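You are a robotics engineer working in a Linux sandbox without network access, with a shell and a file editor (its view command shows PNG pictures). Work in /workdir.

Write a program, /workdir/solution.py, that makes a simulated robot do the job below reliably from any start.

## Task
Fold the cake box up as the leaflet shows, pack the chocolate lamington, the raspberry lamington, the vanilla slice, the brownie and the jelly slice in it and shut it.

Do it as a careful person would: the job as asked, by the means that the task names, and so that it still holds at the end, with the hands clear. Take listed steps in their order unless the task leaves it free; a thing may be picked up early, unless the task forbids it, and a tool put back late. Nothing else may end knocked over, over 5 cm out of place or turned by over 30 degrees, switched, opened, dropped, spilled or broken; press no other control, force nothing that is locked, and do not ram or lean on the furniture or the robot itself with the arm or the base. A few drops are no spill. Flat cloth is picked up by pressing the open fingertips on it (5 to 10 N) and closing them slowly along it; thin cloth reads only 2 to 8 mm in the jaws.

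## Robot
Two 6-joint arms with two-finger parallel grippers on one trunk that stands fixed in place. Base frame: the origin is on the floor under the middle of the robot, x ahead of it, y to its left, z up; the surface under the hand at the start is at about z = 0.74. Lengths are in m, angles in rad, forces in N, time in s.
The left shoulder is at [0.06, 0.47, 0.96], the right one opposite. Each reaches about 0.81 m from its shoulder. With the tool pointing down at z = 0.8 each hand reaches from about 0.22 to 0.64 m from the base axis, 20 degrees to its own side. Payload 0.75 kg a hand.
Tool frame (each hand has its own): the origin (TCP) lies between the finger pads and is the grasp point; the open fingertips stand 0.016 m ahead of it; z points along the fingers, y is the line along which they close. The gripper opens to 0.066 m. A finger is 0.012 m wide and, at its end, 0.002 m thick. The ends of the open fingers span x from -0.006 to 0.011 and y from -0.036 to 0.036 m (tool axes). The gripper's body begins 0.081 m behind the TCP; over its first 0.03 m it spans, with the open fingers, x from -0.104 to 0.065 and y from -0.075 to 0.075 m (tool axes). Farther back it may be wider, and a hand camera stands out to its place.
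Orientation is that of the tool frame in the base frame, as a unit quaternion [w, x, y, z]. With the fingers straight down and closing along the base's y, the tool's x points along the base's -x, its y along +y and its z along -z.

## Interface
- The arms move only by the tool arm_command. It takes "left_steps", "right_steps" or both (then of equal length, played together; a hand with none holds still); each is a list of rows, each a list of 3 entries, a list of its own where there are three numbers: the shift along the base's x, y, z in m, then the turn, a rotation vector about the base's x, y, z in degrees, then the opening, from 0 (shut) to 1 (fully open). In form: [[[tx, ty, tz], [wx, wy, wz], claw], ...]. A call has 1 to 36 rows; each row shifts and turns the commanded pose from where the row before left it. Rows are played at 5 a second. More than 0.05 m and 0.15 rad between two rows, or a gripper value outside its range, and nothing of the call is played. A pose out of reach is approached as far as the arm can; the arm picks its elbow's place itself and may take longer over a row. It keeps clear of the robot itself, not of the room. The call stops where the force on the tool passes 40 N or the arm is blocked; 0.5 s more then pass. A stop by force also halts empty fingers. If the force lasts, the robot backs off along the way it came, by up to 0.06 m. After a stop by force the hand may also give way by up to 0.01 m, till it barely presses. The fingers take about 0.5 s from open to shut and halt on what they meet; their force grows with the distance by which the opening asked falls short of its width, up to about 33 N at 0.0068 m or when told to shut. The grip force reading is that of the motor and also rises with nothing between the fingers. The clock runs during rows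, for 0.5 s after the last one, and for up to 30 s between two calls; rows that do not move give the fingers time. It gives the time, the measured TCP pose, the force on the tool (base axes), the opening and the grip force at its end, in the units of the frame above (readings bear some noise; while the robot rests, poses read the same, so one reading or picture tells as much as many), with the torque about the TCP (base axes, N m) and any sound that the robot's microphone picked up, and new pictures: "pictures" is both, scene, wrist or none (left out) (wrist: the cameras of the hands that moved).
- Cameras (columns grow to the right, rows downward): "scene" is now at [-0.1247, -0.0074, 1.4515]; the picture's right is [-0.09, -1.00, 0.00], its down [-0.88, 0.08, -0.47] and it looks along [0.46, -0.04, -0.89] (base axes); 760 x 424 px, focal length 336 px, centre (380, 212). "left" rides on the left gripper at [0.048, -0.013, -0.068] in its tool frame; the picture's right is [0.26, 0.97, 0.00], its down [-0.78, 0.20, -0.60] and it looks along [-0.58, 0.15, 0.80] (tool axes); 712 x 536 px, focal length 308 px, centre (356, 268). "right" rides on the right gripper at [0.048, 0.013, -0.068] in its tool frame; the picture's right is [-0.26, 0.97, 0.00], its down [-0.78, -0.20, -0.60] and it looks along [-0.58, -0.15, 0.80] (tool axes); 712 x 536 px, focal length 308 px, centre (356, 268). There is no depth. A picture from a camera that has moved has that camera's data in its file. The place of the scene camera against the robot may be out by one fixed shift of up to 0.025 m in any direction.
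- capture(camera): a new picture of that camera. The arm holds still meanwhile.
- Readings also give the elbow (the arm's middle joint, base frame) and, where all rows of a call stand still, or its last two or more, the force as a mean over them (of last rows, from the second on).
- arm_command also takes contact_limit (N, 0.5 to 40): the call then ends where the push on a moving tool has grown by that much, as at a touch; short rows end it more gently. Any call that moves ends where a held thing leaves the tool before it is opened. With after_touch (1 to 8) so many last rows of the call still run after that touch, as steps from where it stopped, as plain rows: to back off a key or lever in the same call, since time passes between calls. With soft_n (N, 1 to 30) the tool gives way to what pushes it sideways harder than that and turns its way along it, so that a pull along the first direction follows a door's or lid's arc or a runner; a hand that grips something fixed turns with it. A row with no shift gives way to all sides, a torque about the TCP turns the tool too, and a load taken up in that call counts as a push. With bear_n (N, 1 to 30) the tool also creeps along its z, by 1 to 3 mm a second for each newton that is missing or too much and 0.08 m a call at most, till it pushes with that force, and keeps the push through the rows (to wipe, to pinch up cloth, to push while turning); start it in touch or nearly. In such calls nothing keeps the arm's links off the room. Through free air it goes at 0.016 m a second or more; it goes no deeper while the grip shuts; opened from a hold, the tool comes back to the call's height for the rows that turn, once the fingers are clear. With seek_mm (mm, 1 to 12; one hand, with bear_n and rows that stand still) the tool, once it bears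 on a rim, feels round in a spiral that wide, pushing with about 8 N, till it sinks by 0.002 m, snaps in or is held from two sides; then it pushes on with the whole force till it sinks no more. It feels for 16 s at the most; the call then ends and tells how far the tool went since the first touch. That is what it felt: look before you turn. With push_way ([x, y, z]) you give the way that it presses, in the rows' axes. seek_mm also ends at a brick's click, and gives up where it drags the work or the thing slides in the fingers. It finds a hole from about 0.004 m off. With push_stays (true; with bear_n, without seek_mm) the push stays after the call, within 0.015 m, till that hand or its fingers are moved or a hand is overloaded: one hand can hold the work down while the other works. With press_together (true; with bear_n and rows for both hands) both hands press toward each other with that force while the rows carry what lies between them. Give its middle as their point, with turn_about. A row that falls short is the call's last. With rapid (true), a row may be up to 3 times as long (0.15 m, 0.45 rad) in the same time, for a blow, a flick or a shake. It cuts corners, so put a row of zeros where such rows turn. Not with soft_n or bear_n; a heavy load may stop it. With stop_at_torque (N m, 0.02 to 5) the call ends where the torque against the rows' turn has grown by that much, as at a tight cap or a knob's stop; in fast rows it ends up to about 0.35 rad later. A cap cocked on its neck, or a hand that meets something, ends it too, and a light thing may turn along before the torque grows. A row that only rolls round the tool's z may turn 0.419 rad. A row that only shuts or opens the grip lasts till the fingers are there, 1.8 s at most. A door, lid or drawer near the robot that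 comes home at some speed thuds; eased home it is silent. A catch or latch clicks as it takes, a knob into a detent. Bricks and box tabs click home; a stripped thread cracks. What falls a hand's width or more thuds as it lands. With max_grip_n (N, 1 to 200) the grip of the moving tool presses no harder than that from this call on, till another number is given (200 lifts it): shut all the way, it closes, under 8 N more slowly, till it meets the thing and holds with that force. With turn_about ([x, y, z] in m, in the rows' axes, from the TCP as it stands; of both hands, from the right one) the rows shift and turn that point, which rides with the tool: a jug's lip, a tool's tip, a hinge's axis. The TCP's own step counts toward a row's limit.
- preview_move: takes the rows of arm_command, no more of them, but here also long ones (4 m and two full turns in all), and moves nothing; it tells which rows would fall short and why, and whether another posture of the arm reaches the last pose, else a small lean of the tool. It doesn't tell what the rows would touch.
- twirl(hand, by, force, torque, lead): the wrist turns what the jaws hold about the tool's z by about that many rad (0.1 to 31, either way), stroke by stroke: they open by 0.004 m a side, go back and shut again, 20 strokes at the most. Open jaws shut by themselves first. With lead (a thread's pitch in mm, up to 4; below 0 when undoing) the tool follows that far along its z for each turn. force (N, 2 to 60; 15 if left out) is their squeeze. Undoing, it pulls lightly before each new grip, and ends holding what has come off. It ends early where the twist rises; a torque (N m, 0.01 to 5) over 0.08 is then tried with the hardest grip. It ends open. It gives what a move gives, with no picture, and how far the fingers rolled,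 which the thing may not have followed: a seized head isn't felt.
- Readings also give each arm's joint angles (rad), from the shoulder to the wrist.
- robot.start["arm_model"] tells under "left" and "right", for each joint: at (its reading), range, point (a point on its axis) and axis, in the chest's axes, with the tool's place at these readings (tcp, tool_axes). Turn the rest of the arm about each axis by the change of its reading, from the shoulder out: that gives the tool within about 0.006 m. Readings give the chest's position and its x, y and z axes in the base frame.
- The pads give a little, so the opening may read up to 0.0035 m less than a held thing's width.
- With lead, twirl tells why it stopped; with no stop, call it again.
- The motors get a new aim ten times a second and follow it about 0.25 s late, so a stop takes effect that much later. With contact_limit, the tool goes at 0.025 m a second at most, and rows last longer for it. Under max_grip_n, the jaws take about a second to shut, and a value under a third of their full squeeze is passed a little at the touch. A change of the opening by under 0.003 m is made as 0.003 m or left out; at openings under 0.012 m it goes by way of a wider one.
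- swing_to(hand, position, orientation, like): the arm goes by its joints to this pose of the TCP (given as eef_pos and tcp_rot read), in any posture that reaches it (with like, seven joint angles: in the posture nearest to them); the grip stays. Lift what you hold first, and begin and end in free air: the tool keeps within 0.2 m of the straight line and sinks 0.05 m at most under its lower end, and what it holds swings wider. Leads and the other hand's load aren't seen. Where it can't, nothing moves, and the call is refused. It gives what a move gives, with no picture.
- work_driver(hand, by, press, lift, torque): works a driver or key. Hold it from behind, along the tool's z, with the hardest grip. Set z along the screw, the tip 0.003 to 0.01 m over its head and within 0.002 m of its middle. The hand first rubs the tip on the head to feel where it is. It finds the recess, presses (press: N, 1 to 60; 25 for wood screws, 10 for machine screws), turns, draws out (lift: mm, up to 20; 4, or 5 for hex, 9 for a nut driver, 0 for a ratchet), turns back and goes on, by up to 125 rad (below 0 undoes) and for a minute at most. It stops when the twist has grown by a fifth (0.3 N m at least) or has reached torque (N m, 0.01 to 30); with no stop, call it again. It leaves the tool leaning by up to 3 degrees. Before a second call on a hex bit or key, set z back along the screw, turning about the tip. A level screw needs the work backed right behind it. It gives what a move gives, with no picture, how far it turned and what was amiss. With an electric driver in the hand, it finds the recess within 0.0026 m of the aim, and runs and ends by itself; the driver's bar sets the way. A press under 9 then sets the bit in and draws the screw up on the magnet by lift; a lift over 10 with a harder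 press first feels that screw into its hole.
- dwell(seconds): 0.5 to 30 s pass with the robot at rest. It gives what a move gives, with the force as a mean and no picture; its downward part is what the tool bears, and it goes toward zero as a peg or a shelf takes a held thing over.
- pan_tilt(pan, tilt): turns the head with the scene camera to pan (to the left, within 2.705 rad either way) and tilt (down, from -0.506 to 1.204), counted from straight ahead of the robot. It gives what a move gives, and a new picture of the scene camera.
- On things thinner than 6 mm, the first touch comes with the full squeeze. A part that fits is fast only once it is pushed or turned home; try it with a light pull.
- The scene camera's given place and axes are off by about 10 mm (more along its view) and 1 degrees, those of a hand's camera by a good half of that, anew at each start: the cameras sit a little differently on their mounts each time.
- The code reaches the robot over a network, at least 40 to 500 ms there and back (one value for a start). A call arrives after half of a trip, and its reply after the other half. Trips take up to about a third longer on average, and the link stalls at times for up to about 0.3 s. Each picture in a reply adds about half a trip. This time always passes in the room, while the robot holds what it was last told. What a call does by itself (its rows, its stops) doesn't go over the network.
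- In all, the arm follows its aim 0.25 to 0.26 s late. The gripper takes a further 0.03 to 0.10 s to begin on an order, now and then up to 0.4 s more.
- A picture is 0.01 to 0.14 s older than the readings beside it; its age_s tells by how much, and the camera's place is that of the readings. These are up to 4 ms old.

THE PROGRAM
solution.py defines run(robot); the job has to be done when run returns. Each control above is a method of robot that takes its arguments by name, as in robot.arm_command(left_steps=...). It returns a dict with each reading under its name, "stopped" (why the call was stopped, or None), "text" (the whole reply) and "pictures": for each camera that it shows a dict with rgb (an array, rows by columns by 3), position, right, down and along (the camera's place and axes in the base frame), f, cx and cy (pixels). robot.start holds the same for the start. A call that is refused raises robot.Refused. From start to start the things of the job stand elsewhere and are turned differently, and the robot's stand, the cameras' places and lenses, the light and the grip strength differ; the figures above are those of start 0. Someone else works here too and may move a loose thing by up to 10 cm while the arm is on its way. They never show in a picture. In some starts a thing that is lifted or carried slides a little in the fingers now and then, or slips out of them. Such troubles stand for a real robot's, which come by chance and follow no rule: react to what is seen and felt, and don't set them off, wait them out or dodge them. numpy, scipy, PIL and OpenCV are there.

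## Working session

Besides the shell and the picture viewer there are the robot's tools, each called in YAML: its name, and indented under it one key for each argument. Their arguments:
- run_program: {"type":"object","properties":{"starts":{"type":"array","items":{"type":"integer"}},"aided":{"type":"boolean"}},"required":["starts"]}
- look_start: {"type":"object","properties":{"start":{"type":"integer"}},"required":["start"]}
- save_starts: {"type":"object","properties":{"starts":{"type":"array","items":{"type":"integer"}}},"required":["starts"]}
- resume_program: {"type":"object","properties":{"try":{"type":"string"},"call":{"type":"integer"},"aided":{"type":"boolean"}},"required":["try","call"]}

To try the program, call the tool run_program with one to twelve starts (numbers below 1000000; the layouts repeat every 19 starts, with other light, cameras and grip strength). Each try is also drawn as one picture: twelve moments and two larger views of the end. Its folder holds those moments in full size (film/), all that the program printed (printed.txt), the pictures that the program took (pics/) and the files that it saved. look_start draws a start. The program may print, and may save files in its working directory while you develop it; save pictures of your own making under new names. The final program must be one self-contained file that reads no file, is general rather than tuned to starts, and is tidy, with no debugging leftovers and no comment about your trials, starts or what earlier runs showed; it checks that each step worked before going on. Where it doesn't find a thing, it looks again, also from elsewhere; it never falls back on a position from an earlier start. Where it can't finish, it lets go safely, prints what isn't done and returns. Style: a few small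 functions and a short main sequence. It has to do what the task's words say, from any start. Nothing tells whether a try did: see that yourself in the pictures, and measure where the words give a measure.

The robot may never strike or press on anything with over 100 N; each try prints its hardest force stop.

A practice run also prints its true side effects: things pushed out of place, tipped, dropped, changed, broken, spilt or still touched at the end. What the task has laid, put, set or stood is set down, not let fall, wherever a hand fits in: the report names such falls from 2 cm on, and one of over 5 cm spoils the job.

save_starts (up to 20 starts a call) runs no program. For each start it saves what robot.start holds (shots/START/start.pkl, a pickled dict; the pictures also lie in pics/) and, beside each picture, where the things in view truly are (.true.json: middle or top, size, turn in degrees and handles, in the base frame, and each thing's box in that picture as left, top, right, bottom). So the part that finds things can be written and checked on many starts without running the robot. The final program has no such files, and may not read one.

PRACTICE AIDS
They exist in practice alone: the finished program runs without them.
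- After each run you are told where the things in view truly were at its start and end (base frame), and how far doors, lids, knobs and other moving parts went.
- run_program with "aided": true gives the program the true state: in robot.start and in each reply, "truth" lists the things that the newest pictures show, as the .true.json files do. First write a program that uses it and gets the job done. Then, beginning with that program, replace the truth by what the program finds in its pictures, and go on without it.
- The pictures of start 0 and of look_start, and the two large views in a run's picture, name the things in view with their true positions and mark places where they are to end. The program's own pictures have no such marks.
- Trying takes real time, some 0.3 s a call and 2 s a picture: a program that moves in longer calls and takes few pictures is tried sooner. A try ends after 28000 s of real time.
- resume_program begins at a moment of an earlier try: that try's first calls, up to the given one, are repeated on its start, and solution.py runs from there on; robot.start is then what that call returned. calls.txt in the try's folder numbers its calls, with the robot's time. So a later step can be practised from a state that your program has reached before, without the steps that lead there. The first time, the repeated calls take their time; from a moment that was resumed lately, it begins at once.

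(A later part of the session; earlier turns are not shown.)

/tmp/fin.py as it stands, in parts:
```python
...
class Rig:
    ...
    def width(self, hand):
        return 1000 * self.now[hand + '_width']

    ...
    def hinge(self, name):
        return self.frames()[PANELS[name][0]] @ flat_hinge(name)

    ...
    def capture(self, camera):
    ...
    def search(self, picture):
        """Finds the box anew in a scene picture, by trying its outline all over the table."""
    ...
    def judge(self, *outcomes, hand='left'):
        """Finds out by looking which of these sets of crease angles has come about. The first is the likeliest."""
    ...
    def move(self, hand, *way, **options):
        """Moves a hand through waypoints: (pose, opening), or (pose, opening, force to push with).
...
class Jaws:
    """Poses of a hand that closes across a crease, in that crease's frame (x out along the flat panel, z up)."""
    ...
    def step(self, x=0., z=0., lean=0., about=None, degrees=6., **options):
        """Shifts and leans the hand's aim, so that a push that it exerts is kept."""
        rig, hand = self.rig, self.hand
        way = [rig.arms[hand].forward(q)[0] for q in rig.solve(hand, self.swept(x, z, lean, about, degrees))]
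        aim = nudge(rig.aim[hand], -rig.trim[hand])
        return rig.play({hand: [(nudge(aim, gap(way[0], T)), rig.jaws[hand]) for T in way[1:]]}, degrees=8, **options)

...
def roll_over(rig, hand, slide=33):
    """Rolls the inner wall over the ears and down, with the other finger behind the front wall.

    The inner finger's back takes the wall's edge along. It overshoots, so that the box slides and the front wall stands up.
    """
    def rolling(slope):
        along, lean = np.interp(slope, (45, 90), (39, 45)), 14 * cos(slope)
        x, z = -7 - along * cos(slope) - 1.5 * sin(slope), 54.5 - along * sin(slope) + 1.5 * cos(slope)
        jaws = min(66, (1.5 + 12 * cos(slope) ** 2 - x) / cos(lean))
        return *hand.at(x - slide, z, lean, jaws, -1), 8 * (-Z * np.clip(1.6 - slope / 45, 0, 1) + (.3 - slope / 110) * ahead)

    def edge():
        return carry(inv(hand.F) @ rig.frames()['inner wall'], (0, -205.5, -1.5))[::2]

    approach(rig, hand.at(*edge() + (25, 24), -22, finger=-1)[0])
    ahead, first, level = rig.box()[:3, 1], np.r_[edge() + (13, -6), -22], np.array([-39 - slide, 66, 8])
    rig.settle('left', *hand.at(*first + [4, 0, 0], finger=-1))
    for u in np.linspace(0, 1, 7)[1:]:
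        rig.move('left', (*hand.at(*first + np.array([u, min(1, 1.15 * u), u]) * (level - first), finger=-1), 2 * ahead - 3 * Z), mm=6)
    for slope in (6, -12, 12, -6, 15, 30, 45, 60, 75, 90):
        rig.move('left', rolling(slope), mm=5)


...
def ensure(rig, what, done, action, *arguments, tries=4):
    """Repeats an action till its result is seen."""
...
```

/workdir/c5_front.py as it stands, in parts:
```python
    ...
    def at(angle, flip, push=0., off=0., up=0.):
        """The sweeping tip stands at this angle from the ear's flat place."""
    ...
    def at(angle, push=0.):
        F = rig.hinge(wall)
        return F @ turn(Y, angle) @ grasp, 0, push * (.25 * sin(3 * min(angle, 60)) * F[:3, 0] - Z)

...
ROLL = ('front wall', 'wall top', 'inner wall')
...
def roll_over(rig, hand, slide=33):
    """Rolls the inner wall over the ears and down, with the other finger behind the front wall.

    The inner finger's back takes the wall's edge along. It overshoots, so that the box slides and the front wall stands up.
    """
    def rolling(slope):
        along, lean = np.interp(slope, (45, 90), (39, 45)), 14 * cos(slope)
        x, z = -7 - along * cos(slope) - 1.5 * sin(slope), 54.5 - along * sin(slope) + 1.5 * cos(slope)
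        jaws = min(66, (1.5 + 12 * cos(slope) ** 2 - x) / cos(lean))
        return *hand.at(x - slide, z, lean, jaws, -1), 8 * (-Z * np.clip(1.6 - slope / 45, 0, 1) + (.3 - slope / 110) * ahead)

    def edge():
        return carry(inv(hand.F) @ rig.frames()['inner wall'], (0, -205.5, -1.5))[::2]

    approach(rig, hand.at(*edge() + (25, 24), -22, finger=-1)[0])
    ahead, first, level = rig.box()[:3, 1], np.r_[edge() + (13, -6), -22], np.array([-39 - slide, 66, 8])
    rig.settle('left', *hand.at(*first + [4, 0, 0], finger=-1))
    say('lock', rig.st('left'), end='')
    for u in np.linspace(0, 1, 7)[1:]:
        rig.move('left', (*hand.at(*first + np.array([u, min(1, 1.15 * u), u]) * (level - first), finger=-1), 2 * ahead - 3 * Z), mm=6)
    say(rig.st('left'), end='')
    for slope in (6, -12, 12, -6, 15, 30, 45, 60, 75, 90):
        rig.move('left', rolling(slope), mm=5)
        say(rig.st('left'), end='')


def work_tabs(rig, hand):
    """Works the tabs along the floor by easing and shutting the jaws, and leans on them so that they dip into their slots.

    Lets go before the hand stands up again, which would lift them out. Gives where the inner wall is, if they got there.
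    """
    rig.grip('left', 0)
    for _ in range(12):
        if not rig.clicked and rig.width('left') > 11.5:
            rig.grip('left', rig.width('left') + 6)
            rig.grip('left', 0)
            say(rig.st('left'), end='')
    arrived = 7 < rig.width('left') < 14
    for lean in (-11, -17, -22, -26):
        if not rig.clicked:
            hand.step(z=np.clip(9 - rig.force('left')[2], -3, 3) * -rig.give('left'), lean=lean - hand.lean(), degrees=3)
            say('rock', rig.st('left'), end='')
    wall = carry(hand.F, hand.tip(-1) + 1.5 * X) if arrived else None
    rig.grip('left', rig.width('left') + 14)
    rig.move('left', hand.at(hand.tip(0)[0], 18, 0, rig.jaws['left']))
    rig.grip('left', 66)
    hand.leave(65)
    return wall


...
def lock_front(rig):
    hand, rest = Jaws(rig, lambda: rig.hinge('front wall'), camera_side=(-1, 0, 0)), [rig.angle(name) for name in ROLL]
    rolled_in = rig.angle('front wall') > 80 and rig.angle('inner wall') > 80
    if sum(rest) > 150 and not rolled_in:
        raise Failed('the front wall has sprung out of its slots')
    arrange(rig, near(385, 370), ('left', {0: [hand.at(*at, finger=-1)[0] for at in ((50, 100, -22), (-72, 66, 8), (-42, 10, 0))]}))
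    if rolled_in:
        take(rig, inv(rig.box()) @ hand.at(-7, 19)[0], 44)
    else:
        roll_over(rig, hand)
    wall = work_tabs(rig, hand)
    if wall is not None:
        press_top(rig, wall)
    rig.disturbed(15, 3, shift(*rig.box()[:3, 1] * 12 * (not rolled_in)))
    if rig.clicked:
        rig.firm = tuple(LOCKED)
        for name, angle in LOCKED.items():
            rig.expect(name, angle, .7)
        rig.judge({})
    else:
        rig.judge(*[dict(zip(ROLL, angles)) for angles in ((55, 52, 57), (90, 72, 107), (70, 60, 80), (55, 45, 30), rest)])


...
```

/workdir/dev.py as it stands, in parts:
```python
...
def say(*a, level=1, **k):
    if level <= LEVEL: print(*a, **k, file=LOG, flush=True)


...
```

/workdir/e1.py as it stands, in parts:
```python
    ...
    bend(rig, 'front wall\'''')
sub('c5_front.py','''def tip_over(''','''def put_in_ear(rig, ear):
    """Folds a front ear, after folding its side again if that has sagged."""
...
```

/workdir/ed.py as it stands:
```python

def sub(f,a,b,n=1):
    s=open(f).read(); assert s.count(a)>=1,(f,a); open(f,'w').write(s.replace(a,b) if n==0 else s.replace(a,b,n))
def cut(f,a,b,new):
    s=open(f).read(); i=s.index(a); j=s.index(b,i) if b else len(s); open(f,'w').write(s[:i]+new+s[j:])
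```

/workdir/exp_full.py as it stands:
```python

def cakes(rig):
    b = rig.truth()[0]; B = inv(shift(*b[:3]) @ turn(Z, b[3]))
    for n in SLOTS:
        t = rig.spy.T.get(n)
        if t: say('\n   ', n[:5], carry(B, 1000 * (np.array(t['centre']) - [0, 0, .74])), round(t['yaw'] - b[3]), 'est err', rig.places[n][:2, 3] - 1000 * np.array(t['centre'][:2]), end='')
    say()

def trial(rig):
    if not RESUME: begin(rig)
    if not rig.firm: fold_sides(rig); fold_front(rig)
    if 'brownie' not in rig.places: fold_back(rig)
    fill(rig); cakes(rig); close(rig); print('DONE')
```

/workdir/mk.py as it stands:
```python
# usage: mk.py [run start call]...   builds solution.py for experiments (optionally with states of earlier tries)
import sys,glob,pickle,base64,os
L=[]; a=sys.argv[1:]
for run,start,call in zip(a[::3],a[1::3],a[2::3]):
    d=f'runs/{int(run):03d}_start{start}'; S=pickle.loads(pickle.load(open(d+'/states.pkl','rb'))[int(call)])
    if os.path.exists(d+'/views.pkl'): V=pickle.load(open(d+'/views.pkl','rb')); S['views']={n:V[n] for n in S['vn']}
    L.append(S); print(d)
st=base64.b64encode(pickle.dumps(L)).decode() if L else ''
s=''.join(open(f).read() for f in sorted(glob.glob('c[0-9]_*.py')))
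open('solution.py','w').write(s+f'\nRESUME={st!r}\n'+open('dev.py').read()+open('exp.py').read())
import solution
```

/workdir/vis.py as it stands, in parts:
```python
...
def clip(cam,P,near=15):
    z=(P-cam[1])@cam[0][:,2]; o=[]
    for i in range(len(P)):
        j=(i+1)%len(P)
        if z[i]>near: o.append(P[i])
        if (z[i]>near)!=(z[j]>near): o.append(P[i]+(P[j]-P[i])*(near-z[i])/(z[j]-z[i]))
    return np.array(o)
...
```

```bash
cd /workdir; mkdir -p old/ctx17; cp c[0-9]_*.py old/ctx17/; PYTHONPATH=/workdir python3 - <<'E'
from ed import *
sub('c5_front.py', """    for u in np.linspace(0, 1, 7)[1:]:
        rig.move('left', (*hand.at(*first + np.array([u, min(1, 1.15 * u), u]) * (level - first), finger=-1), 2 * ahead - 3 * Z), mm=6)
""", """    for u in np.linspace(0, 1, 7)[1:]:
        shares = np.clip([u, 1.15 * u, LEANING(u)], 0, 1)
        rig.move('left', (*hand.at(*first + shares * (level - first), finger=-1), 2 * ahead - 3 * Z), mm=6)
        say(rig.st('left'), end='')
""")
sub('c5_front.py', """        if not rig.clicked:
            hand.step(z=np.clip(9""", """        if not rig.clicked and rig.width('left') > 7:
            hand.step(z=np.clip(9""")
sub('c5_front.py', """    else:
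        rig.judge(*[dict(zip(ROLL, angles)) for angles in ((55, 52, 57)""", """    else:
        if wall is None:
            rig.search(rig.capture('scene'))
        rig.judge(*[dict(zip(ROLL, angles)) for angles in ((55, 52, 57)""")
E
cat > exp.py <<'E'
LEANING = lambda u: 2 * u - 1
def trial(rig):
    hand = Jaws(rig, lambda: rig.hinge('front wall'), camera_side=(-1, 0, 0))
    ensure(rig, 'the front wall is not locked', lambda: rig.firm, lock_front); print('DONE')
E
grep -n "STEP lock_front" runs/077_start1030/log.txt runs/070_start46/log.txt runs/077_start55/log.txt runs/070_start42/log.txt; python3 mk.py 77 1030 238
```

```text
runs/077_start1030/log.txt:37:STEP lock_front () 238
runs/077_start1030/log.txt:41:STEP lock_front () 272
runs/070_start46/log.txt:36:STEP lock_front () 211
runs/077_start55/log.txt:40:STEP lock_front () 281
runs/070_start42/log.txt:35:STEP lock_front () 220
runs/077_start1030
```

resume_program:
  try: "077_start1030"
  call: 238
  aided: true

```text
start 1030: the program ran to its end; ended at 540 s after 42 calls; force stops 0; side effects: none; picture: runs/078_start1030/film.png
truly, at the start (base frame, m): cake box middle [0.328, 0.269, 0.741], turned 0.0 degrees; chocolate lamington middle [0.514, -0.019, 0.764], turned 176.0 degrees; cake box inside top [0.328, 0.271, 0.743], turned 0.0 degrees; raspberry lamington middle [0.437, -0.014, 0.764], turned 176.0 degrees; vanilla slice middle [0.508, -0.104, 0.763], turned 176.0 degrees; brownie middle [0.431, -0.099, 0.762], turned 176.0 degrees; jelly slice middle [0.478, -0.192, 0.763], turned 176.0 degrees; cake board middle [0.47, -0.101, 0.745], turned 176.0 degrees; cake box inner wall middle [0.328, 0.086, 0.741], turned to -0.0 degrees (shut 90.0, open 0.0); cake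 box wall top middle [0.328, 0.116, 0.741], turned to -0.0 degrees (shut 90.0, open 0.0); cake box front wall middle [0.328, 0.146, 0.741], turned to -0.0 degrees (shut 90.0, open 0.0); cake box right side middle [0.446, 0.269, 0.741], turned to 0.0 degrees (shut 90.0, open 0.0); cake box right front ear middle [0.446, 0.146, 0.741], turned to -0.0 degrees (shut 90.0, open 0.0); cake box left side middle [0.21, 0.269, 0.741], turned to 0.0 degrees (shut 90.0, open 0.0); cake box back wall middle [0.328, 0.392, 0.741], turned to -0.0 degrees (shut 90.0, open 0.0); cake box left front ear middle [0.21, 0.146, 0.741], turned to -0.0 degrees (shut 90.0, open 0.0)
truly, at the end (base frame, m): cake box middle [0.383, 0.354, 0.742], turned 2.0 degrees; chocolate lamington middle [0.514, -0.019, 0.764], turned 176.0 degrees; cake box inside top [0.383, 0.356, 0.743], turned 2.0 degrees; raspberry lamington middle [0.437, -0.014, 0.764], turned 176.0 degrees; vanilla slice middle [0.508, -0.104, 0.763], turned 176.0 degrees; brownie middle [0.431, -0.099, 0.762], turned 176.0 degrees; jelly slice middle [0.478, -0.192, 0.763], turned 176.0 degrees; cake box wall top middle [0.386, 0.26, 0.795], turned to 88.9 degrees (shut 90.0, open 0.0); cake box front wall middle [0.386, 0.257, 0.768], turned to 89.5 degrees (shut 90.0, open 0.0); cake box inner wall middle [0.386, 0.264, 0.769], turned to 90.4 degrees (shut 90.0, open 0.0); cake box right side middle [0.475, 0.357, 0.768], turned to 89.2 degrees (shut 90.0, open 0.0); cake box left side middle [0.292, 0.351, 0.768], turned to 89.2 degrees (shut 90.0, open 0.0); cake box back wall middle [0.38, 0.477, 0.741], turned to -0.0 degrees (shut 90.0, open 0.0); cake box right back ear middle [0.475, 0.479, 0.768], turned to -7.0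 degrees (shut 90.0, open 0.0); leaflet middle [0.649, 0.306, 0.873], turned -96.0 degrees; cake box left back ear middle [0.287, 0.474, 0.768], turned to -0.9 degrees (shut 90.0, open 0.0)
truly, parts that move: cake box inner wall turns from 90 (shut) to 0 (open) degrees: -0 at the start, -0 to 104.9 on the way, 90.4 at the end; cake box wall top turns from 90 (shut) to 0 (open) degrees: -0 at the start, -0 to 92.1 on the way, 88.9 at the end; cake box front wall turns from 90 (shut) to 0 (open) degrees: -0 at the start, -0.1 to 93 on the way, 89.5 at the end; cake box right side turns from 90 (shut) to 0 (open) degrees: 0 at the start, 0 to 144 on the way, 89.2 at the end; cake box right front ear turns from 90 (shut) to 0 (open) degrees: -0 at the start, -18.9 to 133 on the way, 89.6 at the end; cake box left side turns from 90 (shut) to 0 (open) degrees: 0 at the start, -0.3 to 138.4 on the way, 89.2 at the end; cake box back wall turns from 90 (shut) to 0 (open) degrees: -0 at the start, -2.8 to 0.5 on the way, -0 at the end; cake box left front ear turns from 90 (shut) to 0 (open) degrees: -0 at the start, -9.3 to 131.7 on the way, 89.6 at the end
18:39:26
DONE
RS=89 LS=89 RFE=90 LFE=90 RBE=-7 FW=90 WT=89 IW=90 real 63 cpu 2 calls 280
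```

```bash
cd /workdir; cat runs/078_start1030/log.txt | cut -c1-3000
```

```text
STEP lock_front () 238
arrange [388.5 333.9] -> [388.5 333.9] 2 [0]
 <240 s0.98 b3,-3 y-0 WT=38~46 IW=1~-7 LID=0~-5> <241 l0.97 b3,-4 y0 WT=38~46 IW=1~-7 LID=0~-5>lock  [244](0,-175,105 w66 g0 F4,-3,-3 b3,-4,0 y0 RS=77 LS=79 RFE=79 LFE=79 RBE=-7 FW=52 WT=38) [245](2,-142,99 w66 g0 F6,-4,0 b4,-3,-1 y0 FW=56 WT=56 IW=5) [246](2,-123,93 w66 g0 F6,-4,0 b4,-3,-1 y0 RFE=83 LFE=83 FW=67 WT=60) [247](2,-105,90 w66 g0 F5,-4,-0 b4,-3,-1 y0 RFE=90 LFE=89 FW=80) [248](2,-86,80 w66 g0 F-5,1,3 b3,6,-1 y0 RFE=103 LFE=102 FW=89 WT=57) [249](2,-70,72 w66 g0 F-5,1,4 b4,17,-1 y0 RS=80 RFE=108 LFE=108 FW=93 IW=8) [250](2,-50,66 w66 g0 F-3,2,4 b3,34,-1 y0 ) [250](2,-50,66 w66 g0 F-3,2,4 b3,34,-1 y0 ) [251](3,-44,51 w60 g0 F0,-1,11 b3,34,-1 y0 RS=83 LS=83 WT=54 IW=34) [252](2,-34,54 w60 g0 F4,-4,-1 b3,44,-1 y0 RFE=103 LFE=103 WT=59 IW=24) [253](2,-36,45 w61 g2 F-0,2,11 b3,44,-1 y0 RS=85 LS=85 RFE=101 LFE=101 FW=91 WT=56 IW=44) [254](1,-35,50 w60 g0 F2,-1,-2 b3,44,-1 y0 RFE=94 LFE=95 WT=61 IW=31) [255](1,-39,41 w60 g0 F3,1,6 b3,44,-1 y0 RFE=90 LFE=90 FW=86 WT=67 IW=41) [256](-2,-45,33 w54 g1 F2,1,6 b1,38,-1 y0 RS=87 LS=87 WT=72 IW=52) [257](-3,-50,27 w44 g1 F3,-1,5 b0,26,-1 y0 WT=78) [258](-5,-57,21 w32 g1 F1,-0,4 b-1,21,-1 y0 RS=89 LS=89 FW=88 WT=86 IW=60)  [259] stopped in row 2 (left hand): the held thing left the tool; the commanded pose is now the measured one
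 [260](-4,-64,17 w21 g5 F-2,1,10 b-1,19,-1 y0 WT=92 IW=70)  [261] stopped in row 3 (left hand): the held thing left the tool; the commanded pose is now the measured one
 [262](-4,-73,13 w10 g2 F1,-1,4 b-0,16,-1 y0 FW=90 WT=77 IW=103)  [264] heard: click, click
rock  [264](-4,-74,12 w11 g33 F3,-4,10 b-1,16,-1 y0 WT=80 IW=101)press  [277](-4,-68,56 w65 g0 F1,-2,24 b-1,16,-1 y0 WT=89 IW=90)judge 1028:
 <280 s0.98 l0.99 b3,-3 y0 RBE=-7~-6 WT=89~79 IW=90~101 LID=0~-5>
```

```bash
cd /workdir; for d in runs/077_start*; do tail -n1 $d/printed.txt | cut -c1-150; done; cat > exp.py <<'E'
COUNT = [0]
def LEANING(u):
    COUNT[0] += 1
    return 1.6 * u if COUNT[0] <= 6 else 2 * u - 1
def trial(rig):
    hand = Jaws(rig, lambda: rig.hinge('front wall'), camera_side=(-1, 0, 0))
    ensure(rig, 'the front wall is not locked', lambda: rig.firm, lock_front); print('DONE')
E
python3 mk.py 77 1030 238
```

```text
RS=90 LS=90 RFE=90 LFE=90 RBE=90 LBE=89 FW=90 WT=85 IW=94 BW=88 LID=93 FL=87 RW=100 LW=100 real 1641 cpu 68 calls 815
RS=77 LS=77 RFE=79 LFE=78 RBE=-7 FW=40 WT=52 real 674 cpu 21 calls 272
RS=89 LS=89 RFE=90 LFE=90 RBE=90 LBE=89 FW=90 WT=91 IW=88 BW=88 LID=93 FL=87 RW=100 LW=100 real 1615 cpu 53 calls 716
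RS=89 LS=89 RFE=90 LFE=90 RBE=90 LBE=90 FW=90 WT=89 IW=90 BW=90 LID=91 FL=89 RW=100 LW=100 real 1640 cpu 63 calls 735
RS=89 LS=89 RFE=90 LFE=90 RBE=90 LBE=90 FW=90 WT=89 IW=90 BW=88 LID=93 FL=86 RW=100 LW=100 real 1703 cpu 52 calls 707
RS=89 LS=89 RFE=90 LFE=90 RBE=89 LBE=89 FW=90 WT=91 IW=89 BW=88 LID=93 FL=87 RW=100 LW=101 real 1683 cpu 85 calls 895
RS=90 LS=90 RFE=90 LFE=90 RBE=90 LBE=90 FW=90 WT=85 IW=94 BW=90 LID=92 FL=88 RW=101 LW=100 real 1534 cpu 74 calls 783
RS=90 LS=90 RFE=90 LFE=90 RBE=90 LBE=89 FW=90 WT=90 IW=89 BW=88 LID=94 FL=86 RW=101 LW=100 real 1573 cpu 67 calls 751
RS=89 LS=89 RFE=90 LFE=90 RBE=90 LBE=89 FW=90 WT=90 IW=89 BW=90 LID=92 FL=88 RW=100 LW=101 real 1844 cpu 87 calls 812
RS=89 LS=89 RFE=90 LFE=90 RBE=90 LBE=90 FW=90 WT=89 IW=90 BW=89 LID=91 FL=89 RW=100 LW=100 real 1625 cpu 72 calls 763
RS=89 LS=89 RFE=90 LFE=90 RBE=90 LBE=90 FW=90 WT=90 IW=90 BW=88 LID=93 FL=87 RW=100 LW=101 real 1560 cpu 54 calls 721
RS=89 LS=89 RFE=90 LFE=90 RBE=89 LBE=89 FW=90 WT=90 IW=89 BW=89 LID=92 FL=88 RW=100 LW=99 real 1727 cpu 69 calls 790
runs/077_start1030
```

resume_program:
  try: "077_start1030"
  call: 238
  aided: true

```text
start 1030: the program ran to its end; ended at 580 s after 77 calls; force stops 0; side effects: none; picture: runs/079_start1030/film.png
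truly, at the start (base frame, m): cake box middle [0.328, 0.269, 0.741], turned 0.0 degrees; chocolate lamington middle [0.514, -0.019, 0.764], turned 176.0 degrees; cake box inside top [0.328, 0.271, 0.743], turned 0.0 degrees; raspberry lamington middle [0.437, -0.014, 0.764], turned 176.0 degrees; vanilla slice middle [0.508, -0.104, 0.763], turned 176.0 degrees; brownie middle [0.431, -0.099, 0.762], turned 176.0 degrees; jelly slice middle [0.478, -0.192, 0.763], turned 176.0 degrees; cake board middle [0.47, -0.101, 0.745], turned 176.0 degrees; cake box inner wall middle [0.328, 0.086, 0.741], turned to -0.0 degrees (shut 90.0, open 0.0); cake box wall top middle [0.328, 0.116, 0.741], turned to -0.0 degrees (shut 90.0, open 0.0); cake box front wall middle [0.328, 0.146, 0.741], turned to -0.0 degrees (shut 90.0, open 0.0); cake box right side middle [0.446, 0.269, 0.741], turned to 0.0 degrees (shut 90.0, open 0.0); cake box right front ear middle [0.446, 0.146, 0.741], turned to -0.0 degrees (shut 90.0, open 0.0); cake box left side middle [0.21, 0.269, 0.741], turned to 0.0 degrees (shut 90.0, open 0.0); cake box back wall middle [0.328, 0.392, 0.741], turned to -0.0 degrees (shut 90.0, open 0.0); cake box left front ear middle [0.21, 0.146, 0.741], turned to -0.0 degrees (shut 90.0, open 0.0)
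truly, at the end (base frame, m): cake box middle [0.382, 0.474, 0.742], turned 2.0 degrees; chocolate lamington middle [0.514, -0.019, 0.764], turned 176.0 degrees; cake box inside top [0.381, 0.476, 0.743], turned 2.0 degrees; raspberry lamington middle [0.437, -0.014, 0.764], turned 176.0 degrees; vanilla slice middle [0.508, -0.104, 0.763], turned 176.0 degrees; brownie middle [0.431, -0.099, 0.762], turned 176.0 degrees; jelly slice middle [0.478, -0.192, 0.763], turned 176.0 degrees; cake box wall top middle [0.384, 0.381, 0.795], turned to 88.7 degrees (shut 90.0, open 0.0); cake box inner wall middle [0.384, 0.384, 0.769], turned to 90.5 degrees (shut 90.0, open 0.0); cake box front wall middle [0.384, 0.377, 0.768], turned to 89.5 degrees (shut 90.0, open 0.0); cake box right side middle [0.473, 0.477, 0.768], turned to 89.2 degrees (shut 90.0, open 0.0); cake box left side middle [0.29, 0.471, 0.768], turned to 89.2 degrees (shut 90.0, open 0.0); cake box back wall middle [0.378, 0.597, 0.742], turned to -0.0 degrees (shut 90.0, open 0.0); cake box right back ear middle [0.473, 0.599, 0.768], turned to -7.0 degrees (shut 90.0, open 0.0); cake box left back ear middle [0.286, 0.594, 0.768], turned to -0.9 degrees (shut 90.0, open 0.0); leaflet middle [0.649, 0.306, 0.873], turned -96.0 degrees
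truly, parts that move: cake box inner wall turns from 90 (shut) to 0 (open) degrees: -0 at the start, -0 to 108.4 on the way, 90.5 at the end; cake box wall top turns from 90 (shut) to 0 (open) degrees: -0 at the start, -0 to 96.5 on the way, 88.7 at the end; cake box front wall turns from 90 (shut) to 0 (open) degrees: -0 at the start, -0 to 93.1 on the way, 89.5 at the end; cake box right side turns from 90 (shut) to 0 (open) degrees: 0 at the start, 0 to 90 on the way, 89.2 at the end; cake box right front ear turns from 90 (shut) to 0 (open) degrees: -0 at the start, -0 to 108.7 on the way, 89.6 at the end; cake box left side turns from 90 (shut) to 0 (open) degrees: 0 at the start, 0 to 90 on the way, 89.2 at the end; cake box back wall turns from 90 (shut) to 0 (open) degrees: -0 at the start, -0.1 to 1.2 on the way, -0 at the end; cake box left front ear turns from 90 (shut) to 0 (open) degrees: -0 at the start, -0 to 109.1 on the way, 89.6 at the end
18:44:04
DONE
RS=89 LS=89 RFE=90 LFE=90 RBE=-7 FW=90 WT=89 IW=90 real 112 cpu 4 calls 315
```

```bash
cd /workdir; cat $(ls -d runs/* | sort | tail -1)/log.txt | cut -c1-3000
```

```text
STEP lock_front () 238
arrange [388.5 333.9] -> [388.5 333.9] 2 [0]
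 <240 s0.98 b3,-3 y-0 WT=38~46 IW=1~-7 LID=0~-5> <241 l0.97 b3,-4 y0 WT=38~46 IW=1~-7 LID=0~-5>lock  [245](1,-176,107 w66 g0 F6,-5,-2 b3,-4,0 y0 RS=77 LS=79 RFE=79 LFE=79 RBE=-7 FW=52 WT=38) [246](4,-142,95 w66 g0 F-5,3,3 b3,-3,-1 y0 FW=55 WT=56 IW=5) [247](4,-123,86 w66 g0 F-5,3,1 b3,-2,-1 y0 LFE=84 FW=70 WT=54) [248](4,-105,77 w66 g0 F-4,3,-0 b3,24,-1 y0 WT=46 IW=3) [249](5,-87,71 w66 g0 F-3,2,2 b4,56,-1 y0 LFE=82 FW=64 WT=42) [250](2,-67,65 w66 g0 F5,-4,-2 b3,81,0 y0 FW=62) [251](2,-48,64 w66 g0 F6,-4,-2 b4,102,-1 y-1 FW=60) [251](2,-48,64 w66 g0 F6,-4,-2 b4,102,-1 y-1 ) [252](-2,-39,45 w63 g0 F-3,3,1 b3,116,-1 y0 LFE=80 FW=56) [253](3,-31,56 w60 g0 F2,-1,-3 b4,121,-1 y0 WT=40) [254](1,-42,42 w60 g0 F1,-0,3 b4,121,0 y0 FW=52 IW=2) [255](1,-35,51 w60 g0 F1,-1,-5 b5,123,0 y0 ) [256](1,-42,40 w60 g0 F-1,1,1 b5,123,0 y0 ) [257](-4,-47,32 w53 g0 F1,0,3 b5,123,0 y0 ) [258](-6,-52,25 w44 g0 F1,-0,1 b5,123,0 y0 ) [259](-7,-59,20 w33 g0 F2,-1,1 b5,123,0 y0 ) [260](-8,-67,15 w22 g0 F2,-2,-0 b5,123,0 y0 ) [261](-10,-77,11 w10 g0 F5,-3,0 b5,123,-1 y0 FW=48 WT=43)judge 618:46,52,58 556:83,72,107 552:67,60,80 595:47,46,30 670:49,49,-5
 <269 s0.97 l0.83 b4,2 y0 RS=77~77 LS=77~79 RFE=79~79 LFE=78~80 RBE=-7~-6 FW=48~49 WT=38~49 IW=1~-5 BW=-0~4 LID=0~-5>
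STEP lock_front () 269
arrange [385.4 454.5] -> [385.4 454.5] 2 [0]
 <271 s0.97 b3,0 y-0 WT=38~50 IW=1~-5 BW=-0~4 LID=0~-5> <272 l0.93 b3,-1 y0 WT=38~49 IW=1~-4 BW=-0~4 LID=0~-5>lock  [276](0,-178,105 w66 g0 F6,-1,-1 b3,-1,0 y0 WT=38) [277](1,-145,98 w66 g0 F5,-2,-0 b4,0,0 y0 WT=61 IW=6) [278](1,-125,92 w66 g0 F-0,-0,4 b5,1,-1 y0 LS=77 RFE=82 LFE=82 FW=64) [279](1,-105,88 w66 g0 F0,-1,4 b5,1,-1 y0 RFE=90 LFE=90 FW=81 WT=59) [280](-0,-87,79 w66 g0 F-4,-0,4 b5,9,-1 y0 RFE=102 LFE=102 FW=89) [281](2,-70,71 w66 g0 F-3,-0,3 b6,20,-1 y0 RS=80 LS=80 RFE=109 LFE=109 FW=93) [282](1,-50,65 w66 g0 F-4,-0,3 b6,38,-1 y0 ) [282](1,-50,65 w66 g0 F-4,-0,3 b6,38,-1 y0 ) [283](1,-44,50 w60 g1 F-3,-2,13 b6,39,-1 y0 RS=83 LS=83 WT=55 IW=34) [284](0,-37,58 w60 g0 F1,-1,-2 b5,47,-1 y0 RFE=96 LFE=97 FW=91 IW=21) [285](-0,-39,43 w60 g1 F4,1,8 b4,47,-1 y0 RS=86 LS=86 RFE=91 LFE=91 FW=87 WT=67 IW=38) [286](-2,-38,53 w60 g0 F-1,-0,-3 b3,47,0 y0 WT=62 IW=27) [287](0,-41,42 w60 g2 F-1,2,7 b4,46,-1 y0 RFE=89 LFE=89 WT=67 IW=42) [288](-2,-47,33 w53 g1 F2,1,7 b3,38,-1 y0 RS=88 LS=88 WT=78 IW=47) [289](-3,-51,27 w44 g2 F1,1,6 b3,33,-1 y0 WT=88) [290](-2,-58,21 w31 g1 F1,0,5 b2,22,-1 y0 RS=90 LS=90 FW=88 WT=94 IW=52) [291](-1,-63,19 w21 g10 F0,3,12 b3,21,-1 y0 WT=96 IW=64) [292](1,-69,18 w21 g33 F-0,5,17 b4,15,-1 y1 IW=65) [295](-3,-78,14 w8 g33 F0,0,3 b2,12,0 y0 FW=90 WT=72 IW=108)rock  [296](-3,-79,13 w11 g33 F4,-1,8 b2,12,0 y0 WT=76 IW=104)rock  [297](-2,-80,15 w15 g33 F-0,-2,10 b3,13,1 y0 WT=78 IW=102)  [298] heard: click, click
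rock  [298](-1,-81,16 w19 g33 F1,-3,9 b3,13,1 y1 )press  [312](-3,-71,55 w65 g0 F6,-2,22 b3,13,-1 y1 WT=88 IW=91)judge 923:
 <315 s0.97 l0.99 b5,-2 y0 RBE=-7~-6 WT=89~79 IW=90~101 BW=-0~4 LID=0~-5>
```

```bash
cd /workdir; PYTHONPATH=/workdir python3 - <<'E'
from ed import *
sub('c5_front.py', "LEANING(u)]", "2 * u - 1]")
sub('c5_front.py', """    The inner finger's back takes the wall's edge along. It overshoots, so that the box slides and the front wall stands up.
""", """    The inner finger's back takes the wall's edge along, leaning over it so that the box is pressed to the table.
    It overshoots, so that in the end the box slides and the front wall stands up.
""")
sub('c5_front.py', """mm=6)
        say(rig.st('left'), end='')
    say(rig.st('left'), end='')
""", """mm=6)
        say(rig.st('left'), end='')
""")
E
cp exp_full.py exp.py; python3 fin.py /tmp/clean.py; python3 mk.py; cp c[0-9]_*.py old/ctx17/
```

```text
unused: []
long lines: 0 lines: 1963
```

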